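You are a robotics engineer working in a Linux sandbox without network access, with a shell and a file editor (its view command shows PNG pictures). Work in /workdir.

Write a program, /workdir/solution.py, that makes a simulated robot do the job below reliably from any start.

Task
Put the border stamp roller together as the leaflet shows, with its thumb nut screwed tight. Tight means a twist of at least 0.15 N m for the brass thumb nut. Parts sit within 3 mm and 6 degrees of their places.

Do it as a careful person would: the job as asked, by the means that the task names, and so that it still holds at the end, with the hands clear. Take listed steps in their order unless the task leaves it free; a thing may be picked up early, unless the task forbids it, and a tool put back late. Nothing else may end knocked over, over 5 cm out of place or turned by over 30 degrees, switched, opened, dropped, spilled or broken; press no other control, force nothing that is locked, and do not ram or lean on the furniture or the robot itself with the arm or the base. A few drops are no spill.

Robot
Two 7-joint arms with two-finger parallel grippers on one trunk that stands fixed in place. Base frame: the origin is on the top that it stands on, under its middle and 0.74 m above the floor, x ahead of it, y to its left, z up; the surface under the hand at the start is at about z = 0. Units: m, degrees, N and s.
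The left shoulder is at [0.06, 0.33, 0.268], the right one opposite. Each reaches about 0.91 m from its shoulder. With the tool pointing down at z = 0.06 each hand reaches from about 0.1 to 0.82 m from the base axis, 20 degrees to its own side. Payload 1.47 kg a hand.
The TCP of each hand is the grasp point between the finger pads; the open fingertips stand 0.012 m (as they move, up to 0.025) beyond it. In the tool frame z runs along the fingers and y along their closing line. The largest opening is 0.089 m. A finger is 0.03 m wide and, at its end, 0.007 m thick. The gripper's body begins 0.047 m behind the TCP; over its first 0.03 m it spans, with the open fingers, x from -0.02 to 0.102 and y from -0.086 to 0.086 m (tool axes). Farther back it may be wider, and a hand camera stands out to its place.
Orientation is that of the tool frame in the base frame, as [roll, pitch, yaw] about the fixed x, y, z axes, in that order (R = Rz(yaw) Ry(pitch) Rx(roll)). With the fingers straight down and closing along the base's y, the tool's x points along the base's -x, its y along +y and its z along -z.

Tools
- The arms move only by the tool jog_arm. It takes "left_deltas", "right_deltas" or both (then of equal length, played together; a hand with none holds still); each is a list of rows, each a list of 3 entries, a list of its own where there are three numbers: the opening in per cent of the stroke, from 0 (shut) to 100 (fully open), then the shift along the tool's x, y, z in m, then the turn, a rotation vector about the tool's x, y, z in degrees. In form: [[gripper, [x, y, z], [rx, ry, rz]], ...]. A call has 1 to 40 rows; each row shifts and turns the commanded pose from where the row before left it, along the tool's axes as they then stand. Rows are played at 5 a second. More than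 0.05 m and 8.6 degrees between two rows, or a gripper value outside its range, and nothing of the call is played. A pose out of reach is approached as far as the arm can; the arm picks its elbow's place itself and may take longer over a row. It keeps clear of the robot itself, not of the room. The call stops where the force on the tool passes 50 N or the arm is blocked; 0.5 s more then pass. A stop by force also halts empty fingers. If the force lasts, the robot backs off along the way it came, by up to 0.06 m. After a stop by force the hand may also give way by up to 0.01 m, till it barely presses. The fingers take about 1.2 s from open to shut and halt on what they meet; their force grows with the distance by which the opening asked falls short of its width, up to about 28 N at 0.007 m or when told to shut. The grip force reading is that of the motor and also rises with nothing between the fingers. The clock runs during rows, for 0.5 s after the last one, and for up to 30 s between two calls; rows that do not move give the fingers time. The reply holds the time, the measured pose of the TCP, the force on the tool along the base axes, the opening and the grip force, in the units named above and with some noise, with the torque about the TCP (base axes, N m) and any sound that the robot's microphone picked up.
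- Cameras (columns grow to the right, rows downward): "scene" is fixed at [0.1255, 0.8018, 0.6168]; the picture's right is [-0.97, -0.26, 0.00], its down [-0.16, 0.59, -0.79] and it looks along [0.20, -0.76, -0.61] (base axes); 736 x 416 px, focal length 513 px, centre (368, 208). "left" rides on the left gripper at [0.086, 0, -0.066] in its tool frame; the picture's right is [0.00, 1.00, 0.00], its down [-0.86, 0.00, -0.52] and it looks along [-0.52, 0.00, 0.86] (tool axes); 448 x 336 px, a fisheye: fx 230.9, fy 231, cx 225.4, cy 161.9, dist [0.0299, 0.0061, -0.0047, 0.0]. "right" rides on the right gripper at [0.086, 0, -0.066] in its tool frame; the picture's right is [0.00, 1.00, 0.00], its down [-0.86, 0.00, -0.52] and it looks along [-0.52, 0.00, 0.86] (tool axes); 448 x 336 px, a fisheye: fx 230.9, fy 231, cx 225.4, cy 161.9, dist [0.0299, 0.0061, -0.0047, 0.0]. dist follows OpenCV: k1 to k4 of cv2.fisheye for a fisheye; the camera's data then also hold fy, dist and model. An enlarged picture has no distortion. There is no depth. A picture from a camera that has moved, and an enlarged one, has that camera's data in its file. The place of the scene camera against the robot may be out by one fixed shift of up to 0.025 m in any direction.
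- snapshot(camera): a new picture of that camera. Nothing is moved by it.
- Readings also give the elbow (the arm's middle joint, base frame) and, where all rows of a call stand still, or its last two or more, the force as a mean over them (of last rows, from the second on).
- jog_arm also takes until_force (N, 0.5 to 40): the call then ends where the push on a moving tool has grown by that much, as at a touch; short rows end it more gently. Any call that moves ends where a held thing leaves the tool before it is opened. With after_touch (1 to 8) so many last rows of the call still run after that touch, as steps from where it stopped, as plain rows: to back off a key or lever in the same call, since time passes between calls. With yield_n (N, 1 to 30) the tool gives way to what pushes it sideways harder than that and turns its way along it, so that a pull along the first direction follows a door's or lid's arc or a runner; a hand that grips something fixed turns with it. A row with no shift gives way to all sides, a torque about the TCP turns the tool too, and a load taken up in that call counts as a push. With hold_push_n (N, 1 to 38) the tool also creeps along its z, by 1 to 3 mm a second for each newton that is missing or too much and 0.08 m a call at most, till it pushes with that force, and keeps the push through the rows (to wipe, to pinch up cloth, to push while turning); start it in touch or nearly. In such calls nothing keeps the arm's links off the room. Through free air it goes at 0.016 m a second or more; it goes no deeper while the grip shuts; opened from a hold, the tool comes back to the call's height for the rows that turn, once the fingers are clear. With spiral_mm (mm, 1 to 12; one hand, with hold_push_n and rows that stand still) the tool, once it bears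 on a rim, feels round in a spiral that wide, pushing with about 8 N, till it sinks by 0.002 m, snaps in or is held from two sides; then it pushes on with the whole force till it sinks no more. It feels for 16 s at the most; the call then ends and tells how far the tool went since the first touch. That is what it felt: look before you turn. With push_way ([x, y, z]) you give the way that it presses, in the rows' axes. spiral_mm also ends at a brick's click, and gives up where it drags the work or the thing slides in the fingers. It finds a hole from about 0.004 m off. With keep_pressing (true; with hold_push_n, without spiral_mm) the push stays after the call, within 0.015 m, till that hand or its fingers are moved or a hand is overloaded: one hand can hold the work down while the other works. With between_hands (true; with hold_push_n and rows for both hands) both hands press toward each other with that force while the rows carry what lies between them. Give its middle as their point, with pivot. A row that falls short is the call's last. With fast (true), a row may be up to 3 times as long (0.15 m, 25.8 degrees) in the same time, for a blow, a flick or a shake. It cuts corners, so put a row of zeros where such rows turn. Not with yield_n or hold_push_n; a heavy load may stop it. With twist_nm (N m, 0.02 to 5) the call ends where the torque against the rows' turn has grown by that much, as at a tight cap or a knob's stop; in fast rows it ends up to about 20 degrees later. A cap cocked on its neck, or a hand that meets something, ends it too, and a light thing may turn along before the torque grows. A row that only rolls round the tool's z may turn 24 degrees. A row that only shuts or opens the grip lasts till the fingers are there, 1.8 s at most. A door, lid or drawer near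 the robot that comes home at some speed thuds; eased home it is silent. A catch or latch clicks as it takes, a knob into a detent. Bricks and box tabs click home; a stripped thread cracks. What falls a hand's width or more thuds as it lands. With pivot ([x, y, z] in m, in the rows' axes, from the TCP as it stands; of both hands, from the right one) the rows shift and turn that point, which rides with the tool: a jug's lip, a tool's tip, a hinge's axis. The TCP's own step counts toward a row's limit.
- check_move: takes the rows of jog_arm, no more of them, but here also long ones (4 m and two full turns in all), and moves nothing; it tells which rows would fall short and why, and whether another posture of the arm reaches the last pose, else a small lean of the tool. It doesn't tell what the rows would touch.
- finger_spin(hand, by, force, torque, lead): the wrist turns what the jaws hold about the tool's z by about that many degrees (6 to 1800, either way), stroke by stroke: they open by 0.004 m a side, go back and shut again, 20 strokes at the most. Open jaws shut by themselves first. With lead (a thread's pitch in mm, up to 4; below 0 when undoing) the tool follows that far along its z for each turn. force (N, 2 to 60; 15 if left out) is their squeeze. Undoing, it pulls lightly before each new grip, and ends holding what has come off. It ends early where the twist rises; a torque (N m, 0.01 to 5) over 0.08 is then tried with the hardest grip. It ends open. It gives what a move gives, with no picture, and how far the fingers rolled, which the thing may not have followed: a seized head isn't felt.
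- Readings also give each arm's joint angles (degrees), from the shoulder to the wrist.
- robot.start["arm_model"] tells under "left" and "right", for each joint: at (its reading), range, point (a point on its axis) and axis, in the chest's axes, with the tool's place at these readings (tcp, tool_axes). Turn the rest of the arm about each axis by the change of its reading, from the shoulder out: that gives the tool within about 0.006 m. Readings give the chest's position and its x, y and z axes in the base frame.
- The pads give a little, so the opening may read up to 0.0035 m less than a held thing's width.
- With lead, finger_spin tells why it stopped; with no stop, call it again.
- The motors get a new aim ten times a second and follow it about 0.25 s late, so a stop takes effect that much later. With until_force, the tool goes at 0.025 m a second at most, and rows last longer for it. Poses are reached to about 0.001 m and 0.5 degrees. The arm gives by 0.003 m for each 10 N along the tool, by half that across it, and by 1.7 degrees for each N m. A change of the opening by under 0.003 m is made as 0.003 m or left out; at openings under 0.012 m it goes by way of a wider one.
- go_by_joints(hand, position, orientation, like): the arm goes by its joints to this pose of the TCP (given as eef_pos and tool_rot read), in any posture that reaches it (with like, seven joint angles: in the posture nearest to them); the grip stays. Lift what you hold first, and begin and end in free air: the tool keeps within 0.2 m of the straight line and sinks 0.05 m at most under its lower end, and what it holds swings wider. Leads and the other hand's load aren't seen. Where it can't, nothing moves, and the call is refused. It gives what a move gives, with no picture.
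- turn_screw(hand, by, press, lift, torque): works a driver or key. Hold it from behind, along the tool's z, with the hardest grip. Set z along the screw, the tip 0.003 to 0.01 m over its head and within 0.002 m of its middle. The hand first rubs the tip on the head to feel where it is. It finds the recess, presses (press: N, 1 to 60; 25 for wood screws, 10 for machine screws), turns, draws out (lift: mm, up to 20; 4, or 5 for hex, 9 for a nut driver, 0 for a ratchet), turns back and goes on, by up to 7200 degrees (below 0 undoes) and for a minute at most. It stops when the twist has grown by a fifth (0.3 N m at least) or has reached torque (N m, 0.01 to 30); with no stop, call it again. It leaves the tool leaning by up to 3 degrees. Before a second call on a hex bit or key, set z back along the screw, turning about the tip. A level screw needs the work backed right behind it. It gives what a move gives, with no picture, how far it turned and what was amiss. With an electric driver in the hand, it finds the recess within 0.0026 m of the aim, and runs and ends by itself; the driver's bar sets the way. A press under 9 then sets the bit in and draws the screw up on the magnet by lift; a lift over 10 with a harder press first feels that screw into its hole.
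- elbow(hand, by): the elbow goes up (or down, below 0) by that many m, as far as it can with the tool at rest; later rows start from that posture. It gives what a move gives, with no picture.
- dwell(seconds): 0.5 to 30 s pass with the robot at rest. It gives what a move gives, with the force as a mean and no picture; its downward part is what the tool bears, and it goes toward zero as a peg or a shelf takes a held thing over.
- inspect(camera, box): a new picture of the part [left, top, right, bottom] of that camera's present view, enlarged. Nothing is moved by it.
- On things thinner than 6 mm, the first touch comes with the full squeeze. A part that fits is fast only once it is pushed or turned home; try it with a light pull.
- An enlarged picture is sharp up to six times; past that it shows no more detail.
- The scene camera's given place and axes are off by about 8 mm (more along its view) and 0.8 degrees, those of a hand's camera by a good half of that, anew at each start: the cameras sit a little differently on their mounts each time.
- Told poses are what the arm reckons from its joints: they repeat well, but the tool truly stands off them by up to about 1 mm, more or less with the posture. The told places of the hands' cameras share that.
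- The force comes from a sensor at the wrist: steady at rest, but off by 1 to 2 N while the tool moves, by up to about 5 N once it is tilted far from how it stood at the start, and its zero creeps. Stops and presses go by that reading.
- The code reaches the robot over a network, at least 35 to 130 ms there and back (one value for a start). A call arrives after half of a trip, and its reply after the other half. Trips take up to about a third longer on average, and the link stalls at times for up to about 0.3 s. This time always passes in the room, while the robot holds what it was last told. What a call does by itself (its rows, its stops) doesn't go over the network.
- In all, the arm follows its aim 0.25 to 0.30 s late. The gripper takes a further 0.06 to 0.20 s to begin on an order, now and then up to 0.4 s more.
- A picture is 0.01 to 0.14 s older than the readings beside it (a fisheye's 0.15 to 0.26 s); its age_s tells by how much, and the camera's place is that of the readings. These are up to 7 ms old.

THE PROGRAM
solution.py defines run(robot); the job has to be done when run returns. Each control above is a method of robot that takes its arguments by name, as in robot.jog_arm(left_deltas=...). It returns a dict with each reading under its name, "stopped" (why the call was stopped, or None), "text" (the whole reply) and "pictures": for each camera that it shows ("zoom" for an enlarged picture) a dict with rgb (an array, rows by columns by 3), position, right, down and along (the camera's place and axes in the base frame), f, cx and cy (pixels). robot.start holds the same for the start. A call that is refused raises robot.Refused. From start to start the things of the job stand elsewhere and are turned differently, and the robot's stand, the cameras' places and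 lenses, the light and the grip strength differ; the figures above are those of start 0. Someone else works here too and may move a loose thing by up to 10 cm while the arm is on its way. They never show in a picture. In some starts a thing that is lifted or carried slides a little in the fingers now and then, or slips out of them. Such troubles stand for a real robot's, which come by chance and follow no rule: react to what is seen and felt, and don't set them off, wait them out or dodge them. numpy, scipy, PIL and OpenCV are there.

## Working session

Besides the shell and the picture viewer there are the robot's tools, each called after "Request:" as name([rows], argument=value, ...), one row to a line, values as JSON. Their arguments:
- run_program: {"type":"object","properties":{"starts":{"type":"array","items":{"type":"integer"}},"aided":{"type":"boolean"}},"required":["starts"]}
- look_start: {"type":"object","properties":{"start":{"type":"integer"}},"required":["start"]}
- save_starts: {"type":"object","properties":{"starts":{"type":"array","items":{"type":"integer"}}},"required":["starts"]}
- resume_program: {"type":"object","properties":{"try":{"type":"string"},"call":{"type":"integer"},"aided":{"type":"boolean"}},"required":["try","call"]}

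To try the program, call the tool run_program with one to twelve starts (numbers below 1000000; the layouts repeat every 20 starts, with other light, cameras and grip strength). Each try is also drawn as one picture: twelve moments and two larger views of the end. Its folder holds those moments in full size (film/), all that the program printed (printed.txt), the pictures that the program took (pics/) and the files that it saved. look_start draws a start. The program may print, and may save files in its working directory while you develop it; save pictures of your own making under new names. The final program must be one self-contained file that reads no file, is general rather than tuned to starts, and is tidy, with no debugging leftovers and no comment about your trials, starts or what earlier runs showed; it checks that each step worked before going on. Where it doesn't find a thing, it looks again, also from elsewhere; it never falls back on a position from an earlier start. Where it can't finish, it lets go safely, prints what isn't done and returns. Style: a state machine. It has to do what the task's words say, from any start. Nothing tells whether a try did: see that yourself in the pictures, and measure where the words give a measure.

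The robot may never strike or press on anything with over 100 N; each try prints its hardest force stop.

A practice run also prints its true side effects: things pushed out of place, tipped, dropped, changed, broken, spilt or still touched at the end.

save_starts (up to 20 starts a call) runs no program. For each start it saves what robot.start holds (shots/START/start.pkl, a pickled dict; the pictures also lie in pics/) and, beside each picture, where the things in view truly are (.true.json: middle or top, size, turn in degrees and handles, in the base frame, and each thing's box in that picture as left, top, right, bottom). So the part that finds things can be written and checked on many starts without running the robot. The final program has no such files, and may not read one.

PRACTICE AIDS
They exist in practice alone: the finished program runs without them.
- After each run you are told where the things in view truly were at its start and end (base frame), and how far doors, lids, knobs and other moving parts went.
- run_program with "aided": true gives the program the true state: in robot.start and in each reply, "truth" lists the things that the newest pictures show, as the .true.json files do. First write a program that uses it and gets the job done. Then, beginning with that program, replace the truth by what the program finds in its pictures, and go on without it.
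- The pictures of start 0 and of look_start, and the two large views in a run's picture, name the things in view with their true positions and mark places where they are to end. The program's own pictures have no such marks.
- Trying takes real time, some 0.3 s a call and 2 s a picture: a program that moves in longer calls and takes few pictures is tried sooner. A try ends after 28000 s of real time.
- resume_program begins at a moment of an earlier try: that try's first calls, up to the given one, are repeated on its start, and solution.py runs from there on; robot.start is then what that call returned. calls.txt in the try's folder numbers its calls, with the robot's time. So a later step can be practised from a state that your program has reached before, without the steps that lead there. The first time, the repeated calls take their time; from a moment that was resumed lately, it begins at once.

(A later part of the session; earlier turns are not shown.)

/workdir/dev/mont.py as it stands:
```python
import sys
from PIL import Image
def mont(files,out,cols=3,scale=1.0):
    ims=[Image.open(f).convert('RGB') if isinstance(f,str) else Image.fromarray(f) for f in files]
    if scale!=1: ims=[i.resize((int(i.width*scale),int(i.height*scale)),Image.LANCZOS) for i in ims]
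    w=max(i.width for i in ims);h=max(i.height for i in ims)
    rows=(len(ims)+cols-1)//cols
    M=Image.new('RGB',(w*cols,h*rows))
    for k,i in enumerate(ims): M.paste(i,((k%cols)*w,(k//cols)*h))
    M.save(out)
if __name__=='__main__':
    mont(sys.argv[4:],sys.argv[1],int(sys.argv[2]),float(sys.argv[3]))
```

Request:
run_program(starts=[1000,1001,1002,1003,1004,1005,1006,1007,1008,1009])

```text
start 1000: the program ran to its end; ended at 527 s after 305 calls; force stops 0; side effects: none; picture: runs/038_start1000/film.png
truly, at the start (base frame, m): roller handle middle [0.343, 0.107, 0.025], turned -19.0 degrees; pink stamp wheel middle [0.387, 0.385, 0.012], turned -67.0 degrees; black spacer middle [0.231, -0.051, 0.017], turned -91.0 degrees; teal stamp wheel middle [0.294, 0.395, 0.011], turned -67.0 degrees; steel side plate middle [0.311, -0.088, 0.016], turned -91.0 degrees; brass thumb nut middle [0.23, -0.121, 0.013], turned -91.0 degrees; roller fittings tray middle [0.266, -0.087, 0.009], turned -91.0 degrees; roller leaflet middle [0.597, 0.052, 0.133], turned -92.0 degrees; stamp wheel tray middle [0.338, 0.392, 0.008], turned -67.0 degrees
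truly, at the end (base frame, m): roller handle middle [0.323, 0.14, 0.025], turned -41.0 degrees; pink stamp wheel middle [0.262, 0.193, 0.01], turned -153.0 degrees; teal stamp wheel middle [0.261, 0.193, 0.027], turned -138.0 degrees; steel side plate middle [0.282, 0.175, 0.035], turned 139.0 degrees; brass thumb nut middle [0.261, 0.193, 0.044], turned -163.0 degrees; roller leaflet middle [0.597, 0.052, 0.133], turned -92.0 degrees; roller fittings tray middle [0.266, -0.087, 0.009], turned -91.0 degrees; stamp wheel tray middle [0.338, 0.392, 0.008], turned -67.0 degrees
Arrange: the roller is not where it was.
The pink wheel is on.
The spacer is on.
The teal wheel is on.
The side plate is on.
The thumb nut is on.
The roller is together and its thumb nut is tight.

start 1001: the program ran to its end; ended at 526 s after 295 calls; force stops 0; side effects: none; picture: runs/038_start1001/film.png
truly, at the start (base frame, m): roller handle middle [0.264, 0.119, 0.025], turned -1.0 degrees; pink stamp wheel middle [0.318, 0.333, 0.012], turned -101.0 degrees; black spacer middle [0.256, -0.012, 0.017], turned -83.0 degrees; teal stamp wheel middle [0.246, 0.393, 0.011], turned -101.0 degrees; steel side plate middle [0.34, -0.038, 0.016], turned -83.0 degrees; brass thumb nut middle [0.264, -0.082, 0.013], turned -83.0 degrees; roller leaflet middle [0.584, 0.158, 0.133], turned -99.0 degrees; roller fittings tray middle [0.295, -0.043, 0.009], turned -83.0 degrees; stamp wheel tray middle [0.282, 0.366, 0.008], turned -101.0 degrees
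truly, at the end (base frame, m): roller handle middle [0.312, 0.167, 0.025], turned -41.0 degrees; pink stamp wheel middle [0.251, 0.22, 0.01], turned 157.0 degrees; teal stamp wheel middle [0.251, 0.22, 0.027], turned -172.0 degrees; steel side plate middle [0.27, 0.204, 0.035], turned 139.0 degrees; brass thumb nut middle [0.251, 0.22, 0.044], turned -140.0 degrees; roller leaflet middle [0.584, 0.158, 0.133], turned -99.0 degrees; roller fittings tray middle [0.295, -0.043, 0.009], turned -83.0 degrees; stamp wheel tray middle [0.282, 0.366, 0.008], turned -101.0 degrees
The pink wheel is on.
The spacer is on.
The teal wheel is on.
The side plate is on.
The thumb nut is on.
The roller is together and its thumb nut is tight.

start 1002: the program ran to its end; ended at 532 s after 296 calls; force stops 0; side effects: none; picture: runs/038_start1002/film.png
truly, at the start (base frame, m): roller handle middle [0.27, 0.061, 0.025], turned 71.0 degrees; pink stamp wheel middle [0.293, 0.266, 0.012], turned -89.0 degrees; black spacer middle [0.194, -0.144, 0.017], turned -79.0 degrees; teal stamp wheel middle [0.21, 0.31, 0.011], turned -89.0 degrees; steel side plate middle [0.279, -0.164, 0.016], turned -79.0 degrees; brass thumb nut middle [0.207, -0.213, 0.013], turned -79.0 degrees; roller leaflet middle [0.487, 0.03, 0.133], turned -94.0 degrees; roller fittings tray middle [0.235, -0.172, 0.009], turned -79.0 degrees; stamp wheel tray middle [0.251, 0.29, 0.008], turned -89.0 degrees
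truly, at the end (base frame, m): roller handle middle [0.272, 0.06, 0.025], turned -65.0 degrees; pink stamp wheel middle [0.238, 0.133, 0.01], turned 145.0 degrees; teal stamp wheel middle [0.238, 0.134, 0.027], turned -5.0 degrees; steel side plate middle [0.249, 0.11, 0.035], turned 114.0 degrees; brass thumb nut middle [0.238, 0.133, 0.044], turned -161.0 degrees; roller leaflet middle [0.487, 0.03, 0.133], turned -94.0 degrees; roller fittings tray middle [0.235, -0.172, 0.009], turned -79.0 degrees; stamp wheel tray middle [0.251, 0.29, 0.008], turned -89.0 degrees
The pink wheel is on.
The spacer is on.
The teal wheel is on.
The side plate is on.
The thumb nut is on.
The roller is together and its thumb nut is tight.

start 1003: the program ran to its end; ended at 542 s after 322 calls; force stops 0; side effects: none; picture: runs/038_start1003/film.png
truly, at the start (base frame, m): roller handle middle [0.183, 0.177, 0.025], turned -71.0 degrees; pink stamp wheel middle [0.31, 0.386, 0.012], turned -81.0 degrees; black spacer middle [0.203, -0.053, 0.017], turned -115.0 degrees; teal stamp wheel middle [0.222, 0.417, 0.011], turned -81.0 degrees; steel side plate middle [0.26, -0.118, 0.016], turned -115.0 degrees; brass thumb nut middle [0.173, -0.116, 0.013], turned -115.0 degrees; roller leaflet middle [0.474, 0.072, 0.133], turned -90.0 degrees; roller fittings tray middle [0.22, -0.099, 0.009], turned -115.0 degrees; stamp wheel tray middle [0.264, 0.404, 0.008], turned -81.0 degrees
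truly, at the end (base frame, m): roller handle middle [0.274, 0.118, 0.025], turned -66.0 degrees; pink stamp wheel middle [0.24, 0.192, 0.01], turned 158.0 degrees; teal stamp wheel middle [0.24, 0.192, 0.027], turned -101.0 degrees; steel side plate middle [0.251, 0.169, 0.035], turned 115.0 degrees; brass thumb nut middle [0.24, 0.192, 0.044], turned 138.0 degrees; roller leaflet middle [0.474, 0.072, 0.133], turned -90.0 degrees; roller fittings tray middle [0.22, -0.099, 0.009], turned -115.0 degrees; stamp wheel tray middle [0.264, 0.404, 0.008], turned -81.0 degrees
The pink wheel is on.
The spacer is on.
The teal wheel is on.
The side plate is on.
The thumb nut is on.
The roller is together and its thumb nut is tight.

start 1004: the program ran to its end; ended at 653 s after 374 calls; force stops 0; side effects: none; picture: runs/038_start1004/film.png
truly, at the start (base frame, m): roller handle middle [0.341, 0.151, 0.025], turned -55.0 degrees; pink stamp wheel middle [0.364, 0.376, 0.012], turned -100.0 degrees; black spacer middle [0.302, -0.117, 0.017], turned -62.0 degrees; teal stamp wheel middle [0.29, 0.435, 0.011], turned -100.0 degrees; steel side plate middle [0.389, -0.11, 0.016], turned -62.0 degrees; brass thumb nut middle [0.335, -0.179, 0.013], turned -62.0 degrees; roller fittings tray middle [0.35, -0.131, 0.009], turned -62.0 degrees; roller leaflet middle [0.605, 0.097, 0.133], turned -89.0 degrees; stamp wheel tray middle [0.326, 0.408, 0.008], turned -100.0 degrees
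truly, at the end (base frame, m): roller handle middle [0.342, 0.146, 0.025], turned -54.0 degrees; pink stamp wheel middle [0.295, 0.212, 0.01], turned -108.0 degrees; teal stamp wheel middle [0.295, 0.211, 0.027], turned 101.0 degrees; steel side plate middle [0.31, 0.19, 0.035], turned 125.0 degrees; brass thumb nut middle [0.295, 0.211, 0.044], turned -167.0 degrees; roller leaflet middle [0.605, 0.097, 0.133], turned -89.0 degrees; roller fittings tray middle [0.35, -0.131, 0.009], turned -62.0 degrees; stamp wheel tray middle [0.326, 0.408, 0.008], turned -100.0 degrees
The pink wheel does not show where it was seen.
Fetch: the left hand did not arrive: stopped in row 6 (left hand): the held thing left the tool; the commanded pose is now the measured one.
The pink wheel is on.
Fit: the spacer does not go down.
Fit: the spacer does not go down.
The spacer is on.
The teal wheel is on.
The side plate is on.
The thumb nut is on.
The roller is together and its thumb nut is tight.

start 1005: the program ran to its end; ended at 516 s after 296 calls; force stops 0; side effects: none; picture: runs/038_start1005/film.png
truly, at the start (base frame, m): roller handle middle [0.272, 0.074, 0.025], turned 10.0 degrees; pink stamp wheel middle [0.307, 0.282, 0.012], turned -80.0 degrees; black spacer middle [0.224, -0.218, 0.017], turned -68.0 degrees; teal stamp wheel middle [0.219, 0.312, 0.011], turned -80.0 degrees; steel side plate middle [0.312, -0.22, 0.016], turned -68.0 degrees; brass thumb nut middle [0.251, -0.283, 0.013], turned -68.0 degrees; roller leaflet middle [0.518, -0.059, 0.133], turned -89.0 degrees; roller fittings tray middle [0.27, -0.237, 0.009], turned -68.0 degrees; stamp wheel tray middle [0.262, 0.3, 0.008], turned -80.0 degrees
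truly, at the end (base frame, m): roller handle middle [0.292, 0.019, 0.025], turned -60.0 degrees; pink stamp wheel middle [0.251, 0.089, 0.01], turned -21.0 degrees; teal stamp wheel middle [0.251, 0.089, 0.027], turned -94.0 degrees; steel side plate middle [0.264, 0.067, 0.035], turned -60.0 degrees; brass thumb nut middle [0.251, 0.089, 0.044], turned 40.0 degrees; roller leaflet middle [0.518, -0.059, 0.133], turned -89.0 degrees; roller fittings tray middle [0.27, -0.237, 0.009], turned -68.0 degrees; stamp wheel tray middle [0.262, 0.3, 0.008], turned -80.0 degrees
The pink wheel is on.
The spacer is on.
The teal wheel is on.
The side plate is on.
The thumb nut is on.
The roller is together and its thumb nut is tight.

start 1006: the program ran to its end; ended at 556 s after 313 calls; force stops 0; side effects: none; picture: runs/038_start1006/film.png
truly, at the start (base frame, m): roller handle middle [0.337, 0.193, 0.025], turned -153.0 degrees; pink stamp wheel middle [0.41, 0.341, 0.012], turned -99.0 degrees; black spacer middle [0.248, -0.066, 0.017], turned -69.0 degrees; teal stamp wheel middle [0.336, 0.399, 0.011], turned -99.0 degrees; steel side plate middle [0.336, -0.069, 0.016], turned -69.0 degrees; brass thumb nut middle [0.274, -0.131, 0.013], turned -69.0 degrees; roller leaflet middle [0.6, 0.158, 0.133], turned -89.0 degrees; stamp wheel tray middle [0.372, 0.373, 0.008], turned -99.0 degrees; roller fittings tray middle [0.294, -0.086, 0.009], turned -69.0 degrees; iron type holder middle [0.34, 0.64, 0.011], turned -90.0 degrees
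truly, at the end (base frame, m): roller handle middle [0.322, 0.149, 0.025], turned -41.0 degrees; pink stamp wheel middle [0.261, 0.201, 0.01], turned 115.0 degrees; teal stamp wheel middle [0.261, 0.202, 0.027], turned 140.0 degrees; steel side plate middle [0.28, 0.185, 0.035], turned 139.0 degrees; brass thumb nut middle [0.261, 0.201, 0.044], turned -145.0 degrees; roller leaflet middle [0.6, 0.158, 0.133], turned -89.0 degrees; roller fittings tray middle [0.294, -0.086, 0.009], turned -69.0 degrees; stamp wheel tray middle [0.372, 0.373, 0.008], turned -99.0 degrees
The pink wheel is on.
The spacer is on.
The teal wheel does not show where it was seen.
The teal wheel is on.
The side plate is on.
The thumb nut is on.
The roller is together and its thumb nut is tight.

start 1007: the program ran to its end; ended at 542 s after 310 calls; force stops 0; side effects: none; picture: runs/038_start1007/film.png
truly, at the start (base frame, m): roller handle middle [0.228, 0.053, 0.025], turned 25.0 degrees; pink stamp wheel middle [0.354, 0.273, 0.012], turned -100.0 degrees; black spacer middle [0.264, -0.136, 0.017], turned -89.0 degrees; teal stamp wheel middle [0.281, 0.331, 0.011], turned -100.0 degrees; steel side plate middle [0.345, -0.17, 0.016], turned -89.0 degrees; brass thumb nut middle [0.265, -0.206, 0.013], turned -89.0 degrees; roller leaflet middle [0.547, 0.112, 0.133], turned -91.0 degrees; roller fittings tray middle [0.3, -0.17, 0.009], turned -89.0 degrees; stamp wheel tray middle [0.317, 0.305, 0.008], turned -100.0 degrees
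truly, at the end (base frame, m): roller handle middle [0.295, 0.063, 0.025], turned -54.0 degrees; pink stamp wheel middle [0.248, 0.129, 0.01], turned 115.0 degrees; teal stamp wheel middle [0.248, 0.129, 0.027], turned -171.0 degrees; steel side plate middle [0.263, 0.108, 0.035], turned -54.0 degrees; brass thumb nut middle [0.248, 0.129, 0.044], turned -170.0 degrees; roller fittings tray middle [0.3, -0.17, 0.009], turned -89.0 degrees; roller leaflet middle [0.547, 0.112, 0.133], turned -91.0 degrees; stamp wheel tray middle [0.317, 0.305, 0.008], turned -100.0 degrees
The pink wheel is on.
The spacer is on.
Fetch: the left hand has no proper hold of the teal wheel.
The teal wheel is on.
The side plate is on.
The thumb nut is on.
The roller is together and its thumb nut is tight.

start 1008: the program ran to its end; ended at 561 s after 334 calls; force stops 0; side effects: none; picture: runs/038_start1008/film.png
truly, at the start (base frame, m): roller handle middle [0.351, 0.114, 0.025], turned 17.0 degrees; pink stamp wheel middle [0.399, 0.338, 0.012], turned -101.0 degrees; black spacer middle [0.252, -0.085, 0.017], turned -120.0 degrees; teal stamp wheel middle [0.327, 0.397, 0.011], turned -101.0 degrees; steel side plate middle [0.304, -0.155, 0.016], turned -120.0 degrees; brass thumb nut middle [0.218, -0.145, 0.013], turned -120.0 degrees; roller leaflet middle [0.596, 0.148, 0.133], turned -90.0 degrees; stamp wheel tray middle [0.362, 0.37, 0.008], turned -101.0 degrees; roller fittings tray middle [0.265, -0.132, 0.009], turned -120.0 degrees
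truly, at the end (base frame, m): roller handle middle [0.318, 0.073, 0.025], turned -45.0 degrees; pink stamp wheel middle [0.261, 0.13, 0.01], turned 168.0 degrees; teal stamp wheel middle [0.261, 0.13, 0.027], turned 167.0 degrees; steel side plate middle [0.28, 0.112, 0.035], turned 135.0 degrees; brass thumb nut middle [0.261, 0.13, 0.044], turned 180.0 degrees; roller fittings tray middle [0.265, -0.132, 0.009], turned -120.0 degrees; roller leaflet middle [0.596, 0.148, 0.133], turned -90.0 degrees; stamp wheel tray middle [0.362, 0.37, 0.008], turned -101.0 degrees
Arrange: the left hand did not arrive: stopped in row 4 (left hand): the held thing left the tool; the commanded pose is now the measured one.
The pink wheel is on.
The spacer is on.
The teal wheel is on.
Fit: stopped (left hand): the held thing left the tool; the commanded pose is now the measured one.
The side plate is on.
The thumb nut is on.
The roller is together and its thumb nut is tight.

start 1009: the program ran to its end; ended at 574 s after 323 calls; force stops 0; side effects: none; picture: runs/038_start1009/film.png
truly, at the start (base frame, m): roller handle middle [0.323, 0.201, 0.025], turned 33.0 degrees; pink stamp wheel middle [0.385, 0.397, 0.012], turned -91.0 degrees; black spacer middle [0.246, -0.023, 0.017], turned -99.0 degrees; teal stamp wheel middle [0.303, 0.443, 0.011], turned -91.0 degrees; steel side plate middle [0.319, -0.07, 0.016], turned -99.0 degrees; brass thumb nut middle [0.235, -0.092, 0.013], turned -99.0 degrees; roller fittings tray middle [0.275, -0.063, 0.009], turned -99.0 degrees; roller leaflet middle [0.607, 0.166, 0.133], turned -89.0 degrees; stamp wheel tray middle [0.343, 0.423, 0.008], turned -91.0 degrees
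truly, at the end (base frame, m): roller handle middle [0.343, 0.168, 0.025], turned -51.0 degrees; pink stamp wheel middle [0.292, 0.23, 0.01], turned 160.0 degrees; teal stamp wheel middle [0.292, 0.23, 0.027], turned -171.0 degrees; steel side plate middle [0.309, 0.21, 0.035], turned 129.0 degrees; brass thumb nut middle [0.292, 0.23, 0.044], turned -176.0 degrees; roller leaflet middle [0.607, 0.166, 0.133], turned -89.0 degrees; roller fittings tray middle [0.275, -0.063, 0.009], turned -99.0 degrees; stamp wheel tray middle [0.343, 0.423, 0.008], turned -91.0 degrees
The pink wheel is on.
The spacer is on.
Fetch: the left hand has no proper hold of the teal wheel.
The teal wheel is on.
The side plate is on.
The thumb nut is on.
The roller is together and its thumb nut is tight.
```

```bash
cd /workdir/runs; python3 - <<'E'
import glob,sys
sys.path.insert(0,'../dev')
from mont import mont
fs=[]
for s in range(1000,1010):
    z=sorted(glob.glob(f'038_start{s}/pics/*_zoom.png')); fs.append(z[-2])
mont(fs,'../dev/a.png',5,0.6)
E
cat 038_start1004/printed.txt; awk '$2>120 && $2<290' 038_start1004/calls.txt | awk '{printf "%s:%s:%s ",$1,$2,substr($4,1,3)}'; ls 038_start1004/pics/*zoom.png | awk -F/ '{printf "%s ",substr($3,1,3)}'
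```

```text
The pink wheel does not show where it was seen.
Fetch: the left hand did not arrive: stopped in row 6 (left hand): the held thing left the tool; the commanded pose is now the measured one.
The pink wheel is on.
Fit: the spacer does not go down.
Fit: the spacer does not go down.
The spacer is on.
The teal wheel is on.
The side plate is on.
The thumb nut is on.
The roller is together and its thumb nut is tight.
109:126.7:jog 110:127.9:jog 111:130.1:jog 112:131.5:go_ 113:132.6:dwe 114:132.7:ins 115:132.9:ins 116:134.1:jog 117:135.3:go_ 118:136.5:go_ 119:137.9:go_ 120:139.6:go_ 121:140.6:go_ 122:141.8:dwe 123:141.8:sna 124:144.8:ins 125:145.0:ins 126:145.2:ins 127:145.8:ins 128:146.0:ins 129:146.3:ins 130:148.1:go_ 131:149.2:go_ 132:150.3:go_ 133:151.9:jog 134:153.1:dwe 135:153.1:ins 136:154.1:jog 137:156.7:jog 138:158.1:jog 139:159.3:jog 140:160.9:jog 141:164.4:go_ 142:166.9:go_ 143:168.3:go_ 144:169.4:dwe 145:169.5:ins 146:170.8:jog 147:172.1:dwe 148:172.1:ins 149:173.6:jog 150:178.6:jog 151:183.2:jog 152:187.8:jog 153:188.9:dwe 154:189.0:ins 155:190.6:dwe 156:192.4:jog 157:193.9:go_ 158:195.0:dwe 159:195.1:ins 160:196.3:jog 161:197.5:dwe 162:197.6:ins 163:199.1:jog 164:204.1:jog 165:208.8:jog 166:213.4:jog 167:214.5:dwe 168:214.6:ins 169:216.2:dwe 170:218.0:jog 171:220.7:go_ 172:223.0:go_ 173:225.0:go_ 174:226.4:go_ 175:233.7:jog 176:234.9:jog 177:237.1:jog 178:238.9:jog 179:240.2:go_ 180:241.2:go_ 181:242.3:go_ 182:243.2:go_ 183:244.3:dwe 184:244.4:sna 185:247.4:ins 186:247.6:ins 187:247.8:ins 188:248.5:ins 189:248.7:ins 190:250.8:go_ 191:252.5:go_ 192:254.0:go_ 193:255.7:go_ 194:256.8:go_ 195:258.4:jog 196:259.6:dwe 197:259.6:ins 198:260.5:jog 199:263.7:jog 200:265.1:jog 201:266.5:jog 202:268.5:jog 203:270.4:go_ 204:272.0:go_ 205:273.1:dwe 206:273.2:ins 207:274.6:jog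 208:275.8:dwe 209:275.9:ins 210:277.2:jog 211:282.0:jog 212:286.6:jog 017 018 024 025 026 027 028 029 031 040 046 050 059 061 062 063 064 065 066 076 096 097 098 099 100 101 102 112 123 126 135 136 147 148 149 150 151 152 159 171 174 182 187 190 198 217 218 219 220 221 230 240 243 253 254 262 263 264 265 266 275 288 291 299 300 307 309 310 311 317 328 331 338 339 347 348 355 366 369 378 379 383 399 403 404 418 419 
```

View /workdir/dev/a.png

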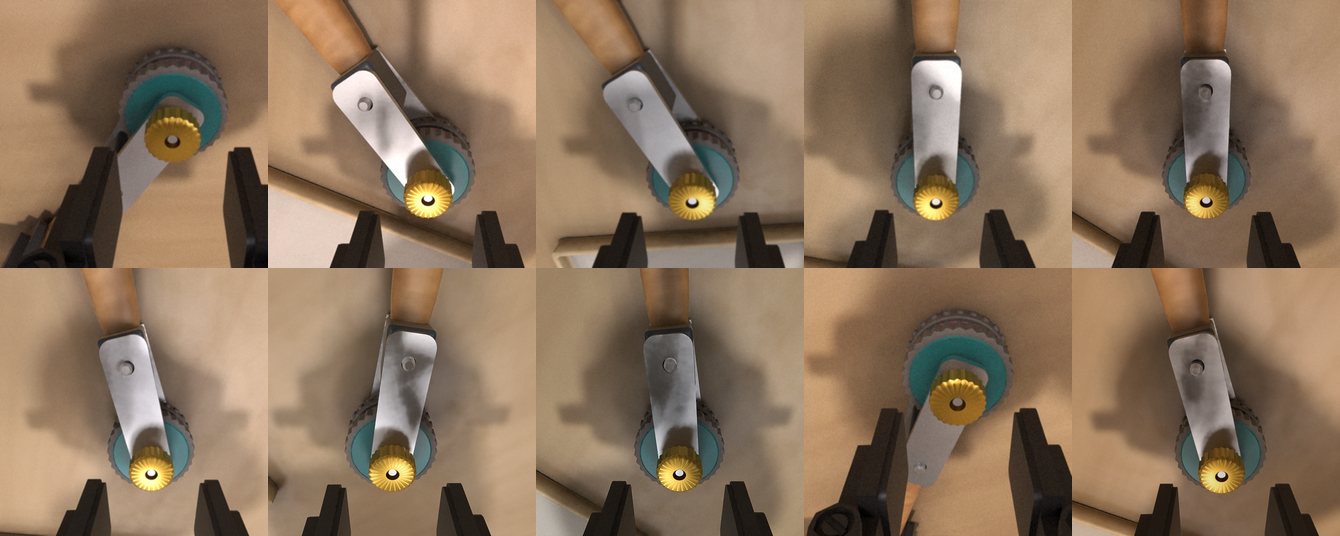

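```bash
cd /workdir/runs/038_start1004/pics; python3 ../../../dev/mont.py ../../../dev/a.png 4 0.7 159_zoom.png 171_zoom.png 174_zoom.png 182_zoom.png 187_zoom.png 190_zoom.png 198_zoom.png 243_zoom.png; cd ../..; grep -h "rel seat\|hold_push\|FIT fitted" 033_start*/dbg.txt | awk '/FIT fitted/{f=$3} /hold_push/{print f}' | sort | uniq -c; grep -c "does not go down" 03[347]_start*/dbg.txt | grep -v ":0"
```

```text
      2 fitted=0
      6 fitted=1
      1 fitted=2
      1 fitted=4
```

View /workdir/dev/a.png

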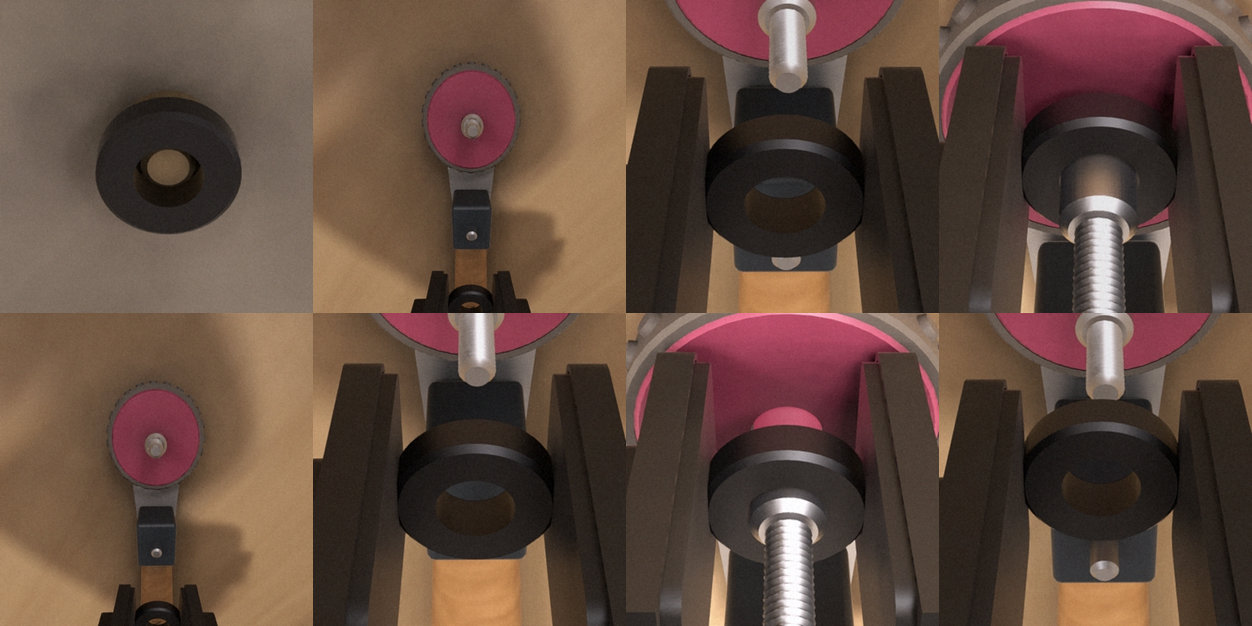

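Request:
run_program(starts=[1010,1011,1012,1013,1014,1015,1016,1017,1018,1019])

```text
start 1010: the program ran to its end; ended at 637 s after 379 calls; force stops 0; side effects: none; picture: runs/039_start1010/film.png
truly, at the start (base frame, m): roller handle middle [0.316, 0.088, 0.025], turned -29.0 degrees; pink stamp wheel middle [0.365, 0.274, 0.012], turned -90.0 degrees; black spacer middle [0.284, -0.097, 0.017], turned -82.0 degrees; teal stamp wheel middle [0.283, 0.319, 0.011], turned -90.0 degrees; steel side plate middle [0.368, -0.12, 0.016], turned -82.0 degrees; brass thumb nut middle [0.295, -0.166, 0.013], turned -82.0 degrees; roller fittings tray middle [0.324, -0.126, 0.009], turned -82.0 degrees; roller leaflet middle [0.555, 0.074, 0.133], turned -91.0 degrees; stamp wheel tray middle [0.323, 0.299, 0.008], turned -90.0 degrees
truly, at the end (base frame, m): roller handle middle [0.302, 0.089, 0.025], turned -41.0 degrees; pink stamp wheel middle [0.241, 0.141, 0.01], turned 176.0 degrees; teal stamp wheel middle [0.241, 0.141, 0.027], turned 170.0 degrees; steel side plate middle [0.261, 0.125, 0.035], turned 139.0 degrees; brass thumb nut middle [0.241, 0.141, 0.044], turned -172.0 degrees; roller leaflet middle [0.555, 0.074, 0.133], turned -91.0 degrees; roller fittings tray middle [0.324, -0.126, 0.009], turned -82.0 degrees; stamp wheel tray middle [0.323, 0.299, 0.008], turned -90.0 degrees
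Arrange: the roller is not where it was.
The pink wheel is on.
The spacer is on.
The teal wheel is on.
Fit: stopped (left hand): the held thing left the tool; the commanded pose is now the measured one.
Fetch: the left hand has no proper hold of the side plate.
The side plate is on.
The thumb nut is on.
The roller is together and its thumb nut is tight.

start 1011: the program ran to its end; ended at 612 s after 362 calls; force stops 0; side effects: none; picture: runs/039_start1011/film.png
truly, at the start (base frame, m): roller handle middle [0.27, 0.128, 0.025], turned -167.0 degrees; pink stamp wheel middle [0.314, 0.341, 0.012], turned -75.0 degrees; black spacer middle [0.201, -0.112, 0.017], turned -56.0 degrees; teal stamp wheel middle [0.224, 0.364, 0.011], turned -75.0 degrees; steel side plate middle [0.287, -0.097, 0.016], turned -56.0 degrees; brass thumb nut middle [0.24, -0.17, 0.013], turned -56.0 degrees; roller leaflet middle [0.5, 0.14, 0.133], turned -90.0 degrees; roller fittings tray middle [0.249, -0.122, 0.009], turned -56.0 degrees; stamp wheel tray middle [0.267, 0.355, 0.008], turned -75.0 degrees
truly, at the end (base frame, m): roller handle middle [0.295, 0.127, 0.025], turned -66.0 degrees; pink stamp wheel middle [0.261, 0.201, 0.01], turned 173.0 degrees; teal stamp wheel middle [0.262, 0.201, 0.027], turned -6.0 degrees; steel side plate middle [0.273, 0.177, 0.035], turned 114.0 degrees; brass thumb nut middle [0.261, 0.201, 0.044], turned -117.0 degrees; roller leaflet middle [0.5, 0.14, 0.133], turned -90.0 degrees; roller fittings tray middle [0.249, -0.122, 0.009], turned -56.0 degrees; stamp wheel tray middle [0.267, 0.355, 0.008], turned -75.0 degrees
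The pink wheel is on.
Fit: the spacer does not go down.
Fit: the spacer does not go down.
The spacer is on.
The teal wheel is on.
The side plate is on.
The thumb nut is on.
The roller is together and its thumb nut is tight.

start 1012: the program ran to its end; ended at 538 s after 287 calls; force stops 0; side effects: none; picture: runs/039_start1012/film.png
truly, at the start (base frame, m): roller handle middle [0.294, 0.172, 0.025], turned 100.0 degrees; pink stamp wheel middle [0.271, 0.378, 0.012], turned -93.0 degrees; black spacer middle [0.22, -0.075, 0.017], turned -94.0 degrees; teal stamp wheel middle [0.191, 0.427, 0.011], turned -93.0 degrees; steel side plate middle [0.297, -0.116, 0.016], turned -94.0 degrees; brass thumb nut middle [0.215, -0.145, 0.013], turned -94.0 degrees; roller leaflet middle [0.496, 0.071, 0.133], turned -86.0 degrees; roller fittings tray middle [0.252, -0.113, 0.009], turned -94.0 degrees; stamp wheel tray middle [0.23, 0.405, 0.008], turned -93.0 degrees
truly, at the end (base frame, m): roller handle middle [0.285, 0.115, 0.025], turned -65.0 degrees; pink stamp wheel middle [0.252, 0.189, 0.01], turned 144.0 degrees; teal stamp wheel middle [0.252, 0.189, 0.027], turned 127.0 degrees; steel side plate middle [0.263, 0.165, 0.035], turned 115.0 degrees; brass thumb nut middle [0.251, 0.189, 0.044], turned -160.0 degrees; roller leaflet middle [0.496, 0.071, 0.133], turned -86.0 degrees; roller fittings tray middle [0.252, -0.113, 0.009], turned -94.0 degrees; stamp wheel tray middle [0.23, 0.405, 0.008], turned -93.0 degrees
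The pink wheel is on.
The spacer is on.
The teal wheel is on.
The side plate is on.
The thumb nut is on.
The roller is together and its thumb nut is tight.

start 1013: the program ran to its end; ended at 565 s after 332 calls; force stops 0; side effects: none; picture: runs/039_start1013/film.png
truly, at the start (base frame, m): roller handle middle [0.254, 0.102, 0.025], turned 89.0 degrees; pink stamp wheel middle [0.313, 0.302, 0.012], turned -94.0 degrees; black spacer middle [0.276, -0.084, 0.017], turned -98.0 degrees; teal stamp wheel middle [0.234, 0.352, 0.011], turned -94.0 degrees; steel side plate middle [0.35, -0.13, 0.016], turned -98.0 degrees; brass thumb nut middle [0.266, -0.153, 0.013], turned -98.0 degrees; roller fittings tray middle [0.305, -0.124, 0.009], turned -98.0 degrees; roller leaflet middle [0.545, 0.062, 0.133], turned -92.0 degrees; stamp wheel tray middle [0.273, 0.33, 0.008], turned -94.0 degrees
truly, at the end (base frame, m): roller handle middle [0.303, 0.098, 0.025], turned -51.0 degrees; pink stamp wheel middle [0.252, 0.161, 0.01], turned 155.0 degrees; teal stamp wheel middle [0.252, 0.16, 0.027], turned 50.0 degrees; steel side plate middle [0.268, 0.14, 0.035], turned -51.0 degrees; brass thumb nut middle [0.252, 0.16, 0.044], turned -159.0 degrees; roller leaflet middle [0.545, 0.062, 0.133], turned -92.0 degrees; roller fittings tray middle [0.305, -0.124, 0.009], turned -98.0 degrees; stamp wheel tray middle [0.272, 0.33, 0.008], turned -94.0 degrees
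The pink wheel is on.
The spacer is on.
Fetch: the left hand has no proper hold of the teal wheel.
The teal wheel is on.
The side plate is on.
The thumb nut is on.
The roller is together and its thumb nut is tight.

start 1014: the program ran to its end; ended at 539 s after 315 calls; force stops 0; side effects: none; picture: runs/039_start1014/film.png
truly, at the start (base frame, m): roller handle middle [0.34, 0.135, 0.025], turned -18.0 degrees; pink stamp wheel middle [0.344, 0.334, 0.012], turned -87.0 degrees; black spacer middle [0.304, -0.028, 0.017], turned -123.0 degrees; teal stamp wheel middle [0.26, 0.376, 0.011], turned -87.0 degrees; steel side plate middle [0.352, -0.101, 0.016], turned -123.0 degrees; brass thumb nut middle [0.266, -0.087, 0.013], turned -123.0 degrees; roller leaflet middle [0.603, 0.158, 0.133], turned -87.0 degrees; roller fittings tray middle [0.314, -0.076, 0.009], turned -123.0 degrees; stamp wheel tray middle [0.301, 0.357, 0.008], turned -87.0 degrees
truly, at the end (base frame, m): roller handle middle [0.345, 0.117, 0.025], turned -41.0 degrees; pink stamp wheel middle [0.284, 0.171, 0.01], turned 61.0 degrees; teal stamp wheel middle [0.284, 0.17, 0.027], turned 109.0 degrees; steel side plate middle [0.303, 0.153, 0.035], turned -41.0 degrees; brass thumb nut middle [0.284, 0.171, 0.044], turned 168.0 degrees; roller fittings tray middle [0.314, -0.076, 0.009], turned -123.0 degrees; roller leaflet middle [0.603, 0.158, 0.133], turned -87.0 degrees; stamp wheel tray middle [0.301, 0.357, 0.008], turned -87.0 degrees
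Fit: stopped (left hand): the held thing left the tool; the commanded pose is now the measured one.
The pink wheel is on.
The spacer is on.
The teal wheel is on.
The side plate is on.
The thumb nut is on.
The roller is together and its thumb nut is tight.

start 1015: the program ran to its end; ended at 628 s after 368 calls; force stops 0; side effects: none; picture: runs/039_start1015/film.png
truly, at the start (base frame, m): roller handle middle [0.425, 0.056, 0.025], turned -83.0 degrees; pink stamp wheel middle [0.339, 0.274, 0.012], turned -79.0 degrees; black spacer middle [0.215, -0.089, 0.017], turned -76.0 degrees; teal stamp wheel middle [0.25, 0.303, 0.011], turned -79.0 degrees; steel side plate middle [0.301, -0.104, 0.016], turned -76.0 degrees; brass thumb nut middle [0.231, -0.157, 0.013], turned -76.0 degrees; roller leaflet middle [0.569, 0.082, 0.133], turned -91.0 degrees; roller fittings tray middle [0.257, -0.115, 0.009], turned -76.0 degrees; stamp wheel tray middle [0.293, 0.291, 0.008], turned -79.0 degrees
truly, at the end (base frame, m): roller handle middle [0.364, 0.067, 0.025], turned -65.0 degrees; pink stamp wheel middle [0.33, 0.14, 0.01], turned -30.0 degrees; teal stamp wheel middle [0.33, 0.141, 0.027], turned 164.0 degrees; steel side plate middle [0.34, 0.117, 0.035], turned -66.0 degrees; brass thumb nut middle [0.33, 0.141, 0.044], turned 28.0 degrees; roller leaflet middle [0.569, 0.082, 0.133], turned -91.0 degrees; roller fittings tray middle [0.257, -0.115, 0.009], turned -76.0 degrees; stamp wheel tray middle [0.293, 0.291, 0.008], turned -79.0 degrees
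The pink wheel is on.
The spacer is on.
Fit: stopped (left hand): the held thing left the tool; the commanded pose is now the measured one.
Set_down: go_by_joints was refused: it found no way there; nothing moved.
The teal wheel is on.
The side plate is on.
The thumb nut is on.
The roller is together and its thumb nut is tight.

start 1016: the program ran to its end; ended at 519 s after 286 calls; force stops 0; side effects: none; picture: runs/039_start1016/film.png
truly, at the start (base frame, m): roller handle middle [0.243, 0.077, 0.025], turned -15.0 degrees; pink stamp wheel middle [0.281, 0.282, 0.012], turned -93.0 degrees; black spacer middle [0.217, -0.094, 0.017], turned -120.0 degrees; teal stamp wheel middle [0.202, 0.331, 0.011], turned -93.0 degrees; steel side plate middle [0.269, -0.164, 0.016], turned -120.0 degrees; brass thumb nut middle [0.182, -0.155, 0.013], turned -120.0 degrees; roller leaflet middle [0.566, 0.037, 0.133], turned -90.0 degrees; roller fittings tray middle [0.23, -0.142, 0.009], turned -120.0 degrees; stamp wheel tray middle [0.241, 0.309, 0.008], turned -93.0 degrees
truly, at the end (base frame, m): roller handle middle [0.313, 0.048, 0.025], turned -50.0 degrees; pink stamp wheel middle [0.261, 0.11, 0.01], turned 127.0 degrees; teal stamp wheel middle [0.261, 0.11, 0.027], turned 21.0 degrees; steel side plate middle [0.277, 0.089, 0.035], turned -50.0 degrees; brass thumb nut middle [0.261, 0.11, 0.044], turned 2.0 degrees; roller leaflet middle [0.566, 0.037, 0.133], turned -90.0 degrees; roller fittings tray middle [0.23, -0.142, 0.009], turned -120.0 degrees; stamp wheel tray middle [0.241, 0.309, 0.008], turned -93.0 degrees
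The pink wheel is on.
The spacer is on.
The teal wheel is on.
The side plate is on.
The thumb nut is on.
The roller is together and its thumb nut is tight.

start 1017: the program ran to its end; ended at 505 s after 289 calls; force stops 0; side effects: none; picture: runs/039_start1017/film.png
truly, at the start (base frame, m): roller handle middle [0.282, 0.101, 0.025], turned -50.0 degrees; pink stamp wheel middle [0.406, 0.359, 0.012], turned -84.0 degrees; black spacer middle [0.212, -0.093, 0.017], turned -81.0 degrees; teal stamp wheel middle [0.32, 0.396, 0.011], turned -84.0 degrees; steel side plate middle [0.296, -0.114, 0.016], turned -81.0 degrees; brass thumb nut middle [0.223, -0.162, 0.013], turned -81.0 degrees; roller leaflet middle [0.528, 0.013, 0.133], turned -100.0 degrees; stamp wheel tray middle [0.362, 0.38, 0.008], turned -84.0 degrees; roller fittings tray middle [0.252, -0.122, 0.009], turned -81.0 degrees
truly, at the end (base frame, m): roller handle middle [0.283, 0.1, 0.025], turned -51.0 degrees; pink stamp wheel middle [0.232, 0.163, 0.01], turned 44.0 degrees; teal stamp wheel middle [0.232, 0.163, 0.027], turned -180.0 degrees; steel side plate middle [0.249, 0.143, 0.035], turned 129.0 degrees; brass thumb nut middle [0.232, 0.163, 0.044], turned -161.0 degrees; roller leaflet middle [0.528, 0.013, 0.133], turned -100.0 degrees; roller fittings tray middle [0.252, -0.122, 0.009], turned -81.0 degrees; stamp wheel tray middle [0.362, 0.38, 0.008], turned -84.0 degrees
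Fetch: something is in the way of the left fingers.
The pink wheel is on.
The spacer is on.
The teal wheel is on.
The side plate is on.
The thumb nut is on.
The roller is together and its thumb nut is tight.

start 1018: the program ran to its end; ended at 525 s after 295 calls; force stops 0; side effects: none; picture: runs/039_start1018/film.png
truly, at the start (base frame, m): roller handle middle [0.368, 0.079, 0.025], turned -145.0 degrees; pink stamp wheel middle [0.342, 0.306, 0.012], turned -75.0 degrees; black spacer middle [0.328, -0.101, 0.017], turned -96.0 degrees; teal stamp wheel middle [0.251, 0.327, 0.011], turned -75.0 degrees; steel side plate middle [0.404, -0.144, 0.016], turned -96.0 degrees; brass thumb nut middle [0.32, -0.171, 0.013], turned -96.0 degrees; roller leaflet middle [0.607, 0.123, 0.133], turned -87.0 degrees; roller fittings tray middle [0.359, -0.139, 0.009], turned -96.0 degrees; stamp wheel tray middle [0.295, 0.319, 0.008], turned -75.0 degrees
truly, at the end (base frame, m): roller handle middle [0.36, 0.084, 0.025], turned -43.0 degrees; pink stamp wheel middle [0.301, 0.139, 0.01], turned 2.0 degrees; teal stamp wheel middle [0.301, 0.139, 0.027], turned 17.0 degrees; steel side plate middle [0.32, 0.121, 0.035], turned -43.0 degrees; brass thumb nut middle [0.301, 0.139, 0.044], turned 7.0 degrees; roller leaflet middle [0.607, 0.123, 0.133], turned -87.0 degrees; roller fittings tray middle [0.359, -0.139, 0.009], turned -96.0 degrees; stamp wheel tray middle [0.295, 0.319, 0.008], turned -75.0 degrees
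The pink wheel is on.
The spacer is on.
The teal wheel is on.
The side plate is on.
The thumb nut is on.
The roller is together and its thumb nut is tight.

start 1019: the program ran to its end; ended at 503 s after 292 calls; force stops 0; side effects: none; picture: runs/039_start1019/film.png
truly, at the start (base frame, m): roller handle middle [0.275, 0.11, 0.025], turned -6.0 degrees; pink stamp wheel middle [0.371, 0.314, 0.012], turned -104.0 degrees; black spacer middle [0.319, -0.061, 0.017], turned -96.0 degrees; teal stamp wheel middle [0.302, 0.377, 0.011], turned -104.0 degrees; steel side plate middle [0.395, -0.104, 0.016], turned -96.0 degrees; brass thumb nut middle [0.311, -0.13, 0.013], turned -96.0 degrees; roller fittings tray middle [0.35, -0.099, 0.009], turned -96.0 degrees; roller leaflet middle [0.593, 0.086, 0.133], turned -85.0 degrees; stamp wheel tray middle [0.336, 0.348, 0.008], turned -104.0 degrees
truly, at the end (base frame, m): roller handle middle [0.314, 0.126, 0.025], turned -40.0 degrees; pink stamp wheel middle [0.252, 0.179, 0.01], turned 126.0 degrees; teal stamp wheel middle [0.252, 0.179, 0.027], turned 141.0 degrees; steel side plate middle [0.272, 0.162, 0.035], turned 140.0 degrees; brass thumb nut middle [0.252, 0.179, 0.044], turned -175.0 degrees; roller leaflet middle [0.593, 0.086, 0.133], turned -85.0 degrees; roller fittings tray middle [0.35, -0.099, 0.009], turned -96.0 degrees; stamp wheel tray middle [0.336, 0.348, 0.008], turned -104.0 degrees
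The pink wheel is on.
The spacer is on.
The teal wheel is on.
The side plate is on.
The thumb nut is on.
The roller is together and its thumb nut is tight.
```

```bash
cd /workdir; md5sum solution.py; wc -l solution.py; ls; ls runs | tail -25; cat dev/mont.py
```

```text
29deeee002d275046b31d3c0d4a645bc  solution.py
1526 solution.py
dev
pics
runs
shots
solution.py
start0
037_start115
037_start116
037_start122
037_start123
037_start125
038_start1000
038_start1001
038_start1002
038_start1003
038_start1004
038_start1005
038_start1006
038_start1007
038_start1008
038_start1009
039_start1010
039_start1011
039_start1012
039_start1013
039_start1014
039_start1015
039_start1016
039_start1017
039_start1018
039_start1019
import sys
from PIL import Image
def mont(files,out,cols=3,scale=1.0):
    ims=[Image.open(f).convert('RGB') if isinstance(f,str) else Image.fromarray(f) for f in files]
    if scale!=1: ims=[i.resize((int(i.width*scale),int(i.height*scale)),Image.LANCZOS) for i in ims]
    w=max(i.width for i in ims);h=max(i.height for i in ims)
    rows=(len(ims)+cols-1)//cols
    M=Image.new('RGB',(w*cols,h*rows))
    for k,i in enumerate(ims): M.paste(i,((k%cols)*w,(k//cols)*h))
    M.save(out)
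if __name__=='__main__':
    mont(sys.argv[4:],sys.argv[1],int(sys.argv[2]),float(sys.argv[3]))
```

```bash
cd /workdir; ls runs/039_start1010 runs/039_start1010/pics | tail -30; files=""; for s in 1010 1011 1012 1013 1014 1015 1016 1017 1018 1019; do f=$(ls runs/039_start$s/pics/*_zoom.png | tail -2 | head -1); files="$files $f"; done; echo $files; python3 dev/mont.py /workdir/dev/end039.png 4 0.8 $files
```

```text
344_zoom.json
344_zoom.png
350_left.json
350_left.png
351_zoom.json
351_zoom.png
352_zoom.json
352_zoom.png
360_zoom.json
360_zoom.png
371_zoom.json
371_zoom.png
374_zoom.json
374_zoom.png
382_zoom.json
382_zoom.png
383_zoom.json
383_zoom.png
387_zoom.json
387_zoom.png
402_zoom.json
402_zoom.png
406_zoom.json
406_zoom.png
407_zoom.json
407_zoom.png
421_zoom.json
421_zoom.png
422_zoom.json
422_zoom.png
runs/039_start1010/pics/421_zoom.png runs/039_start1011/pics/402_zoom.png runs/039_start1012/pics/325_zoom.png runs/039_start1013/pics/371_zoom.png runs/039_start1014/pics/352_zoom.png runs/039_start1015/pics/410_zoom.png runs/039_start1016/pics/325_zoom.png runs/039_start1017/pics/325_zoom.png runs/039_start1018/pics/332_zoom.png runs/039_start1019/pics/327_zoom.png
```

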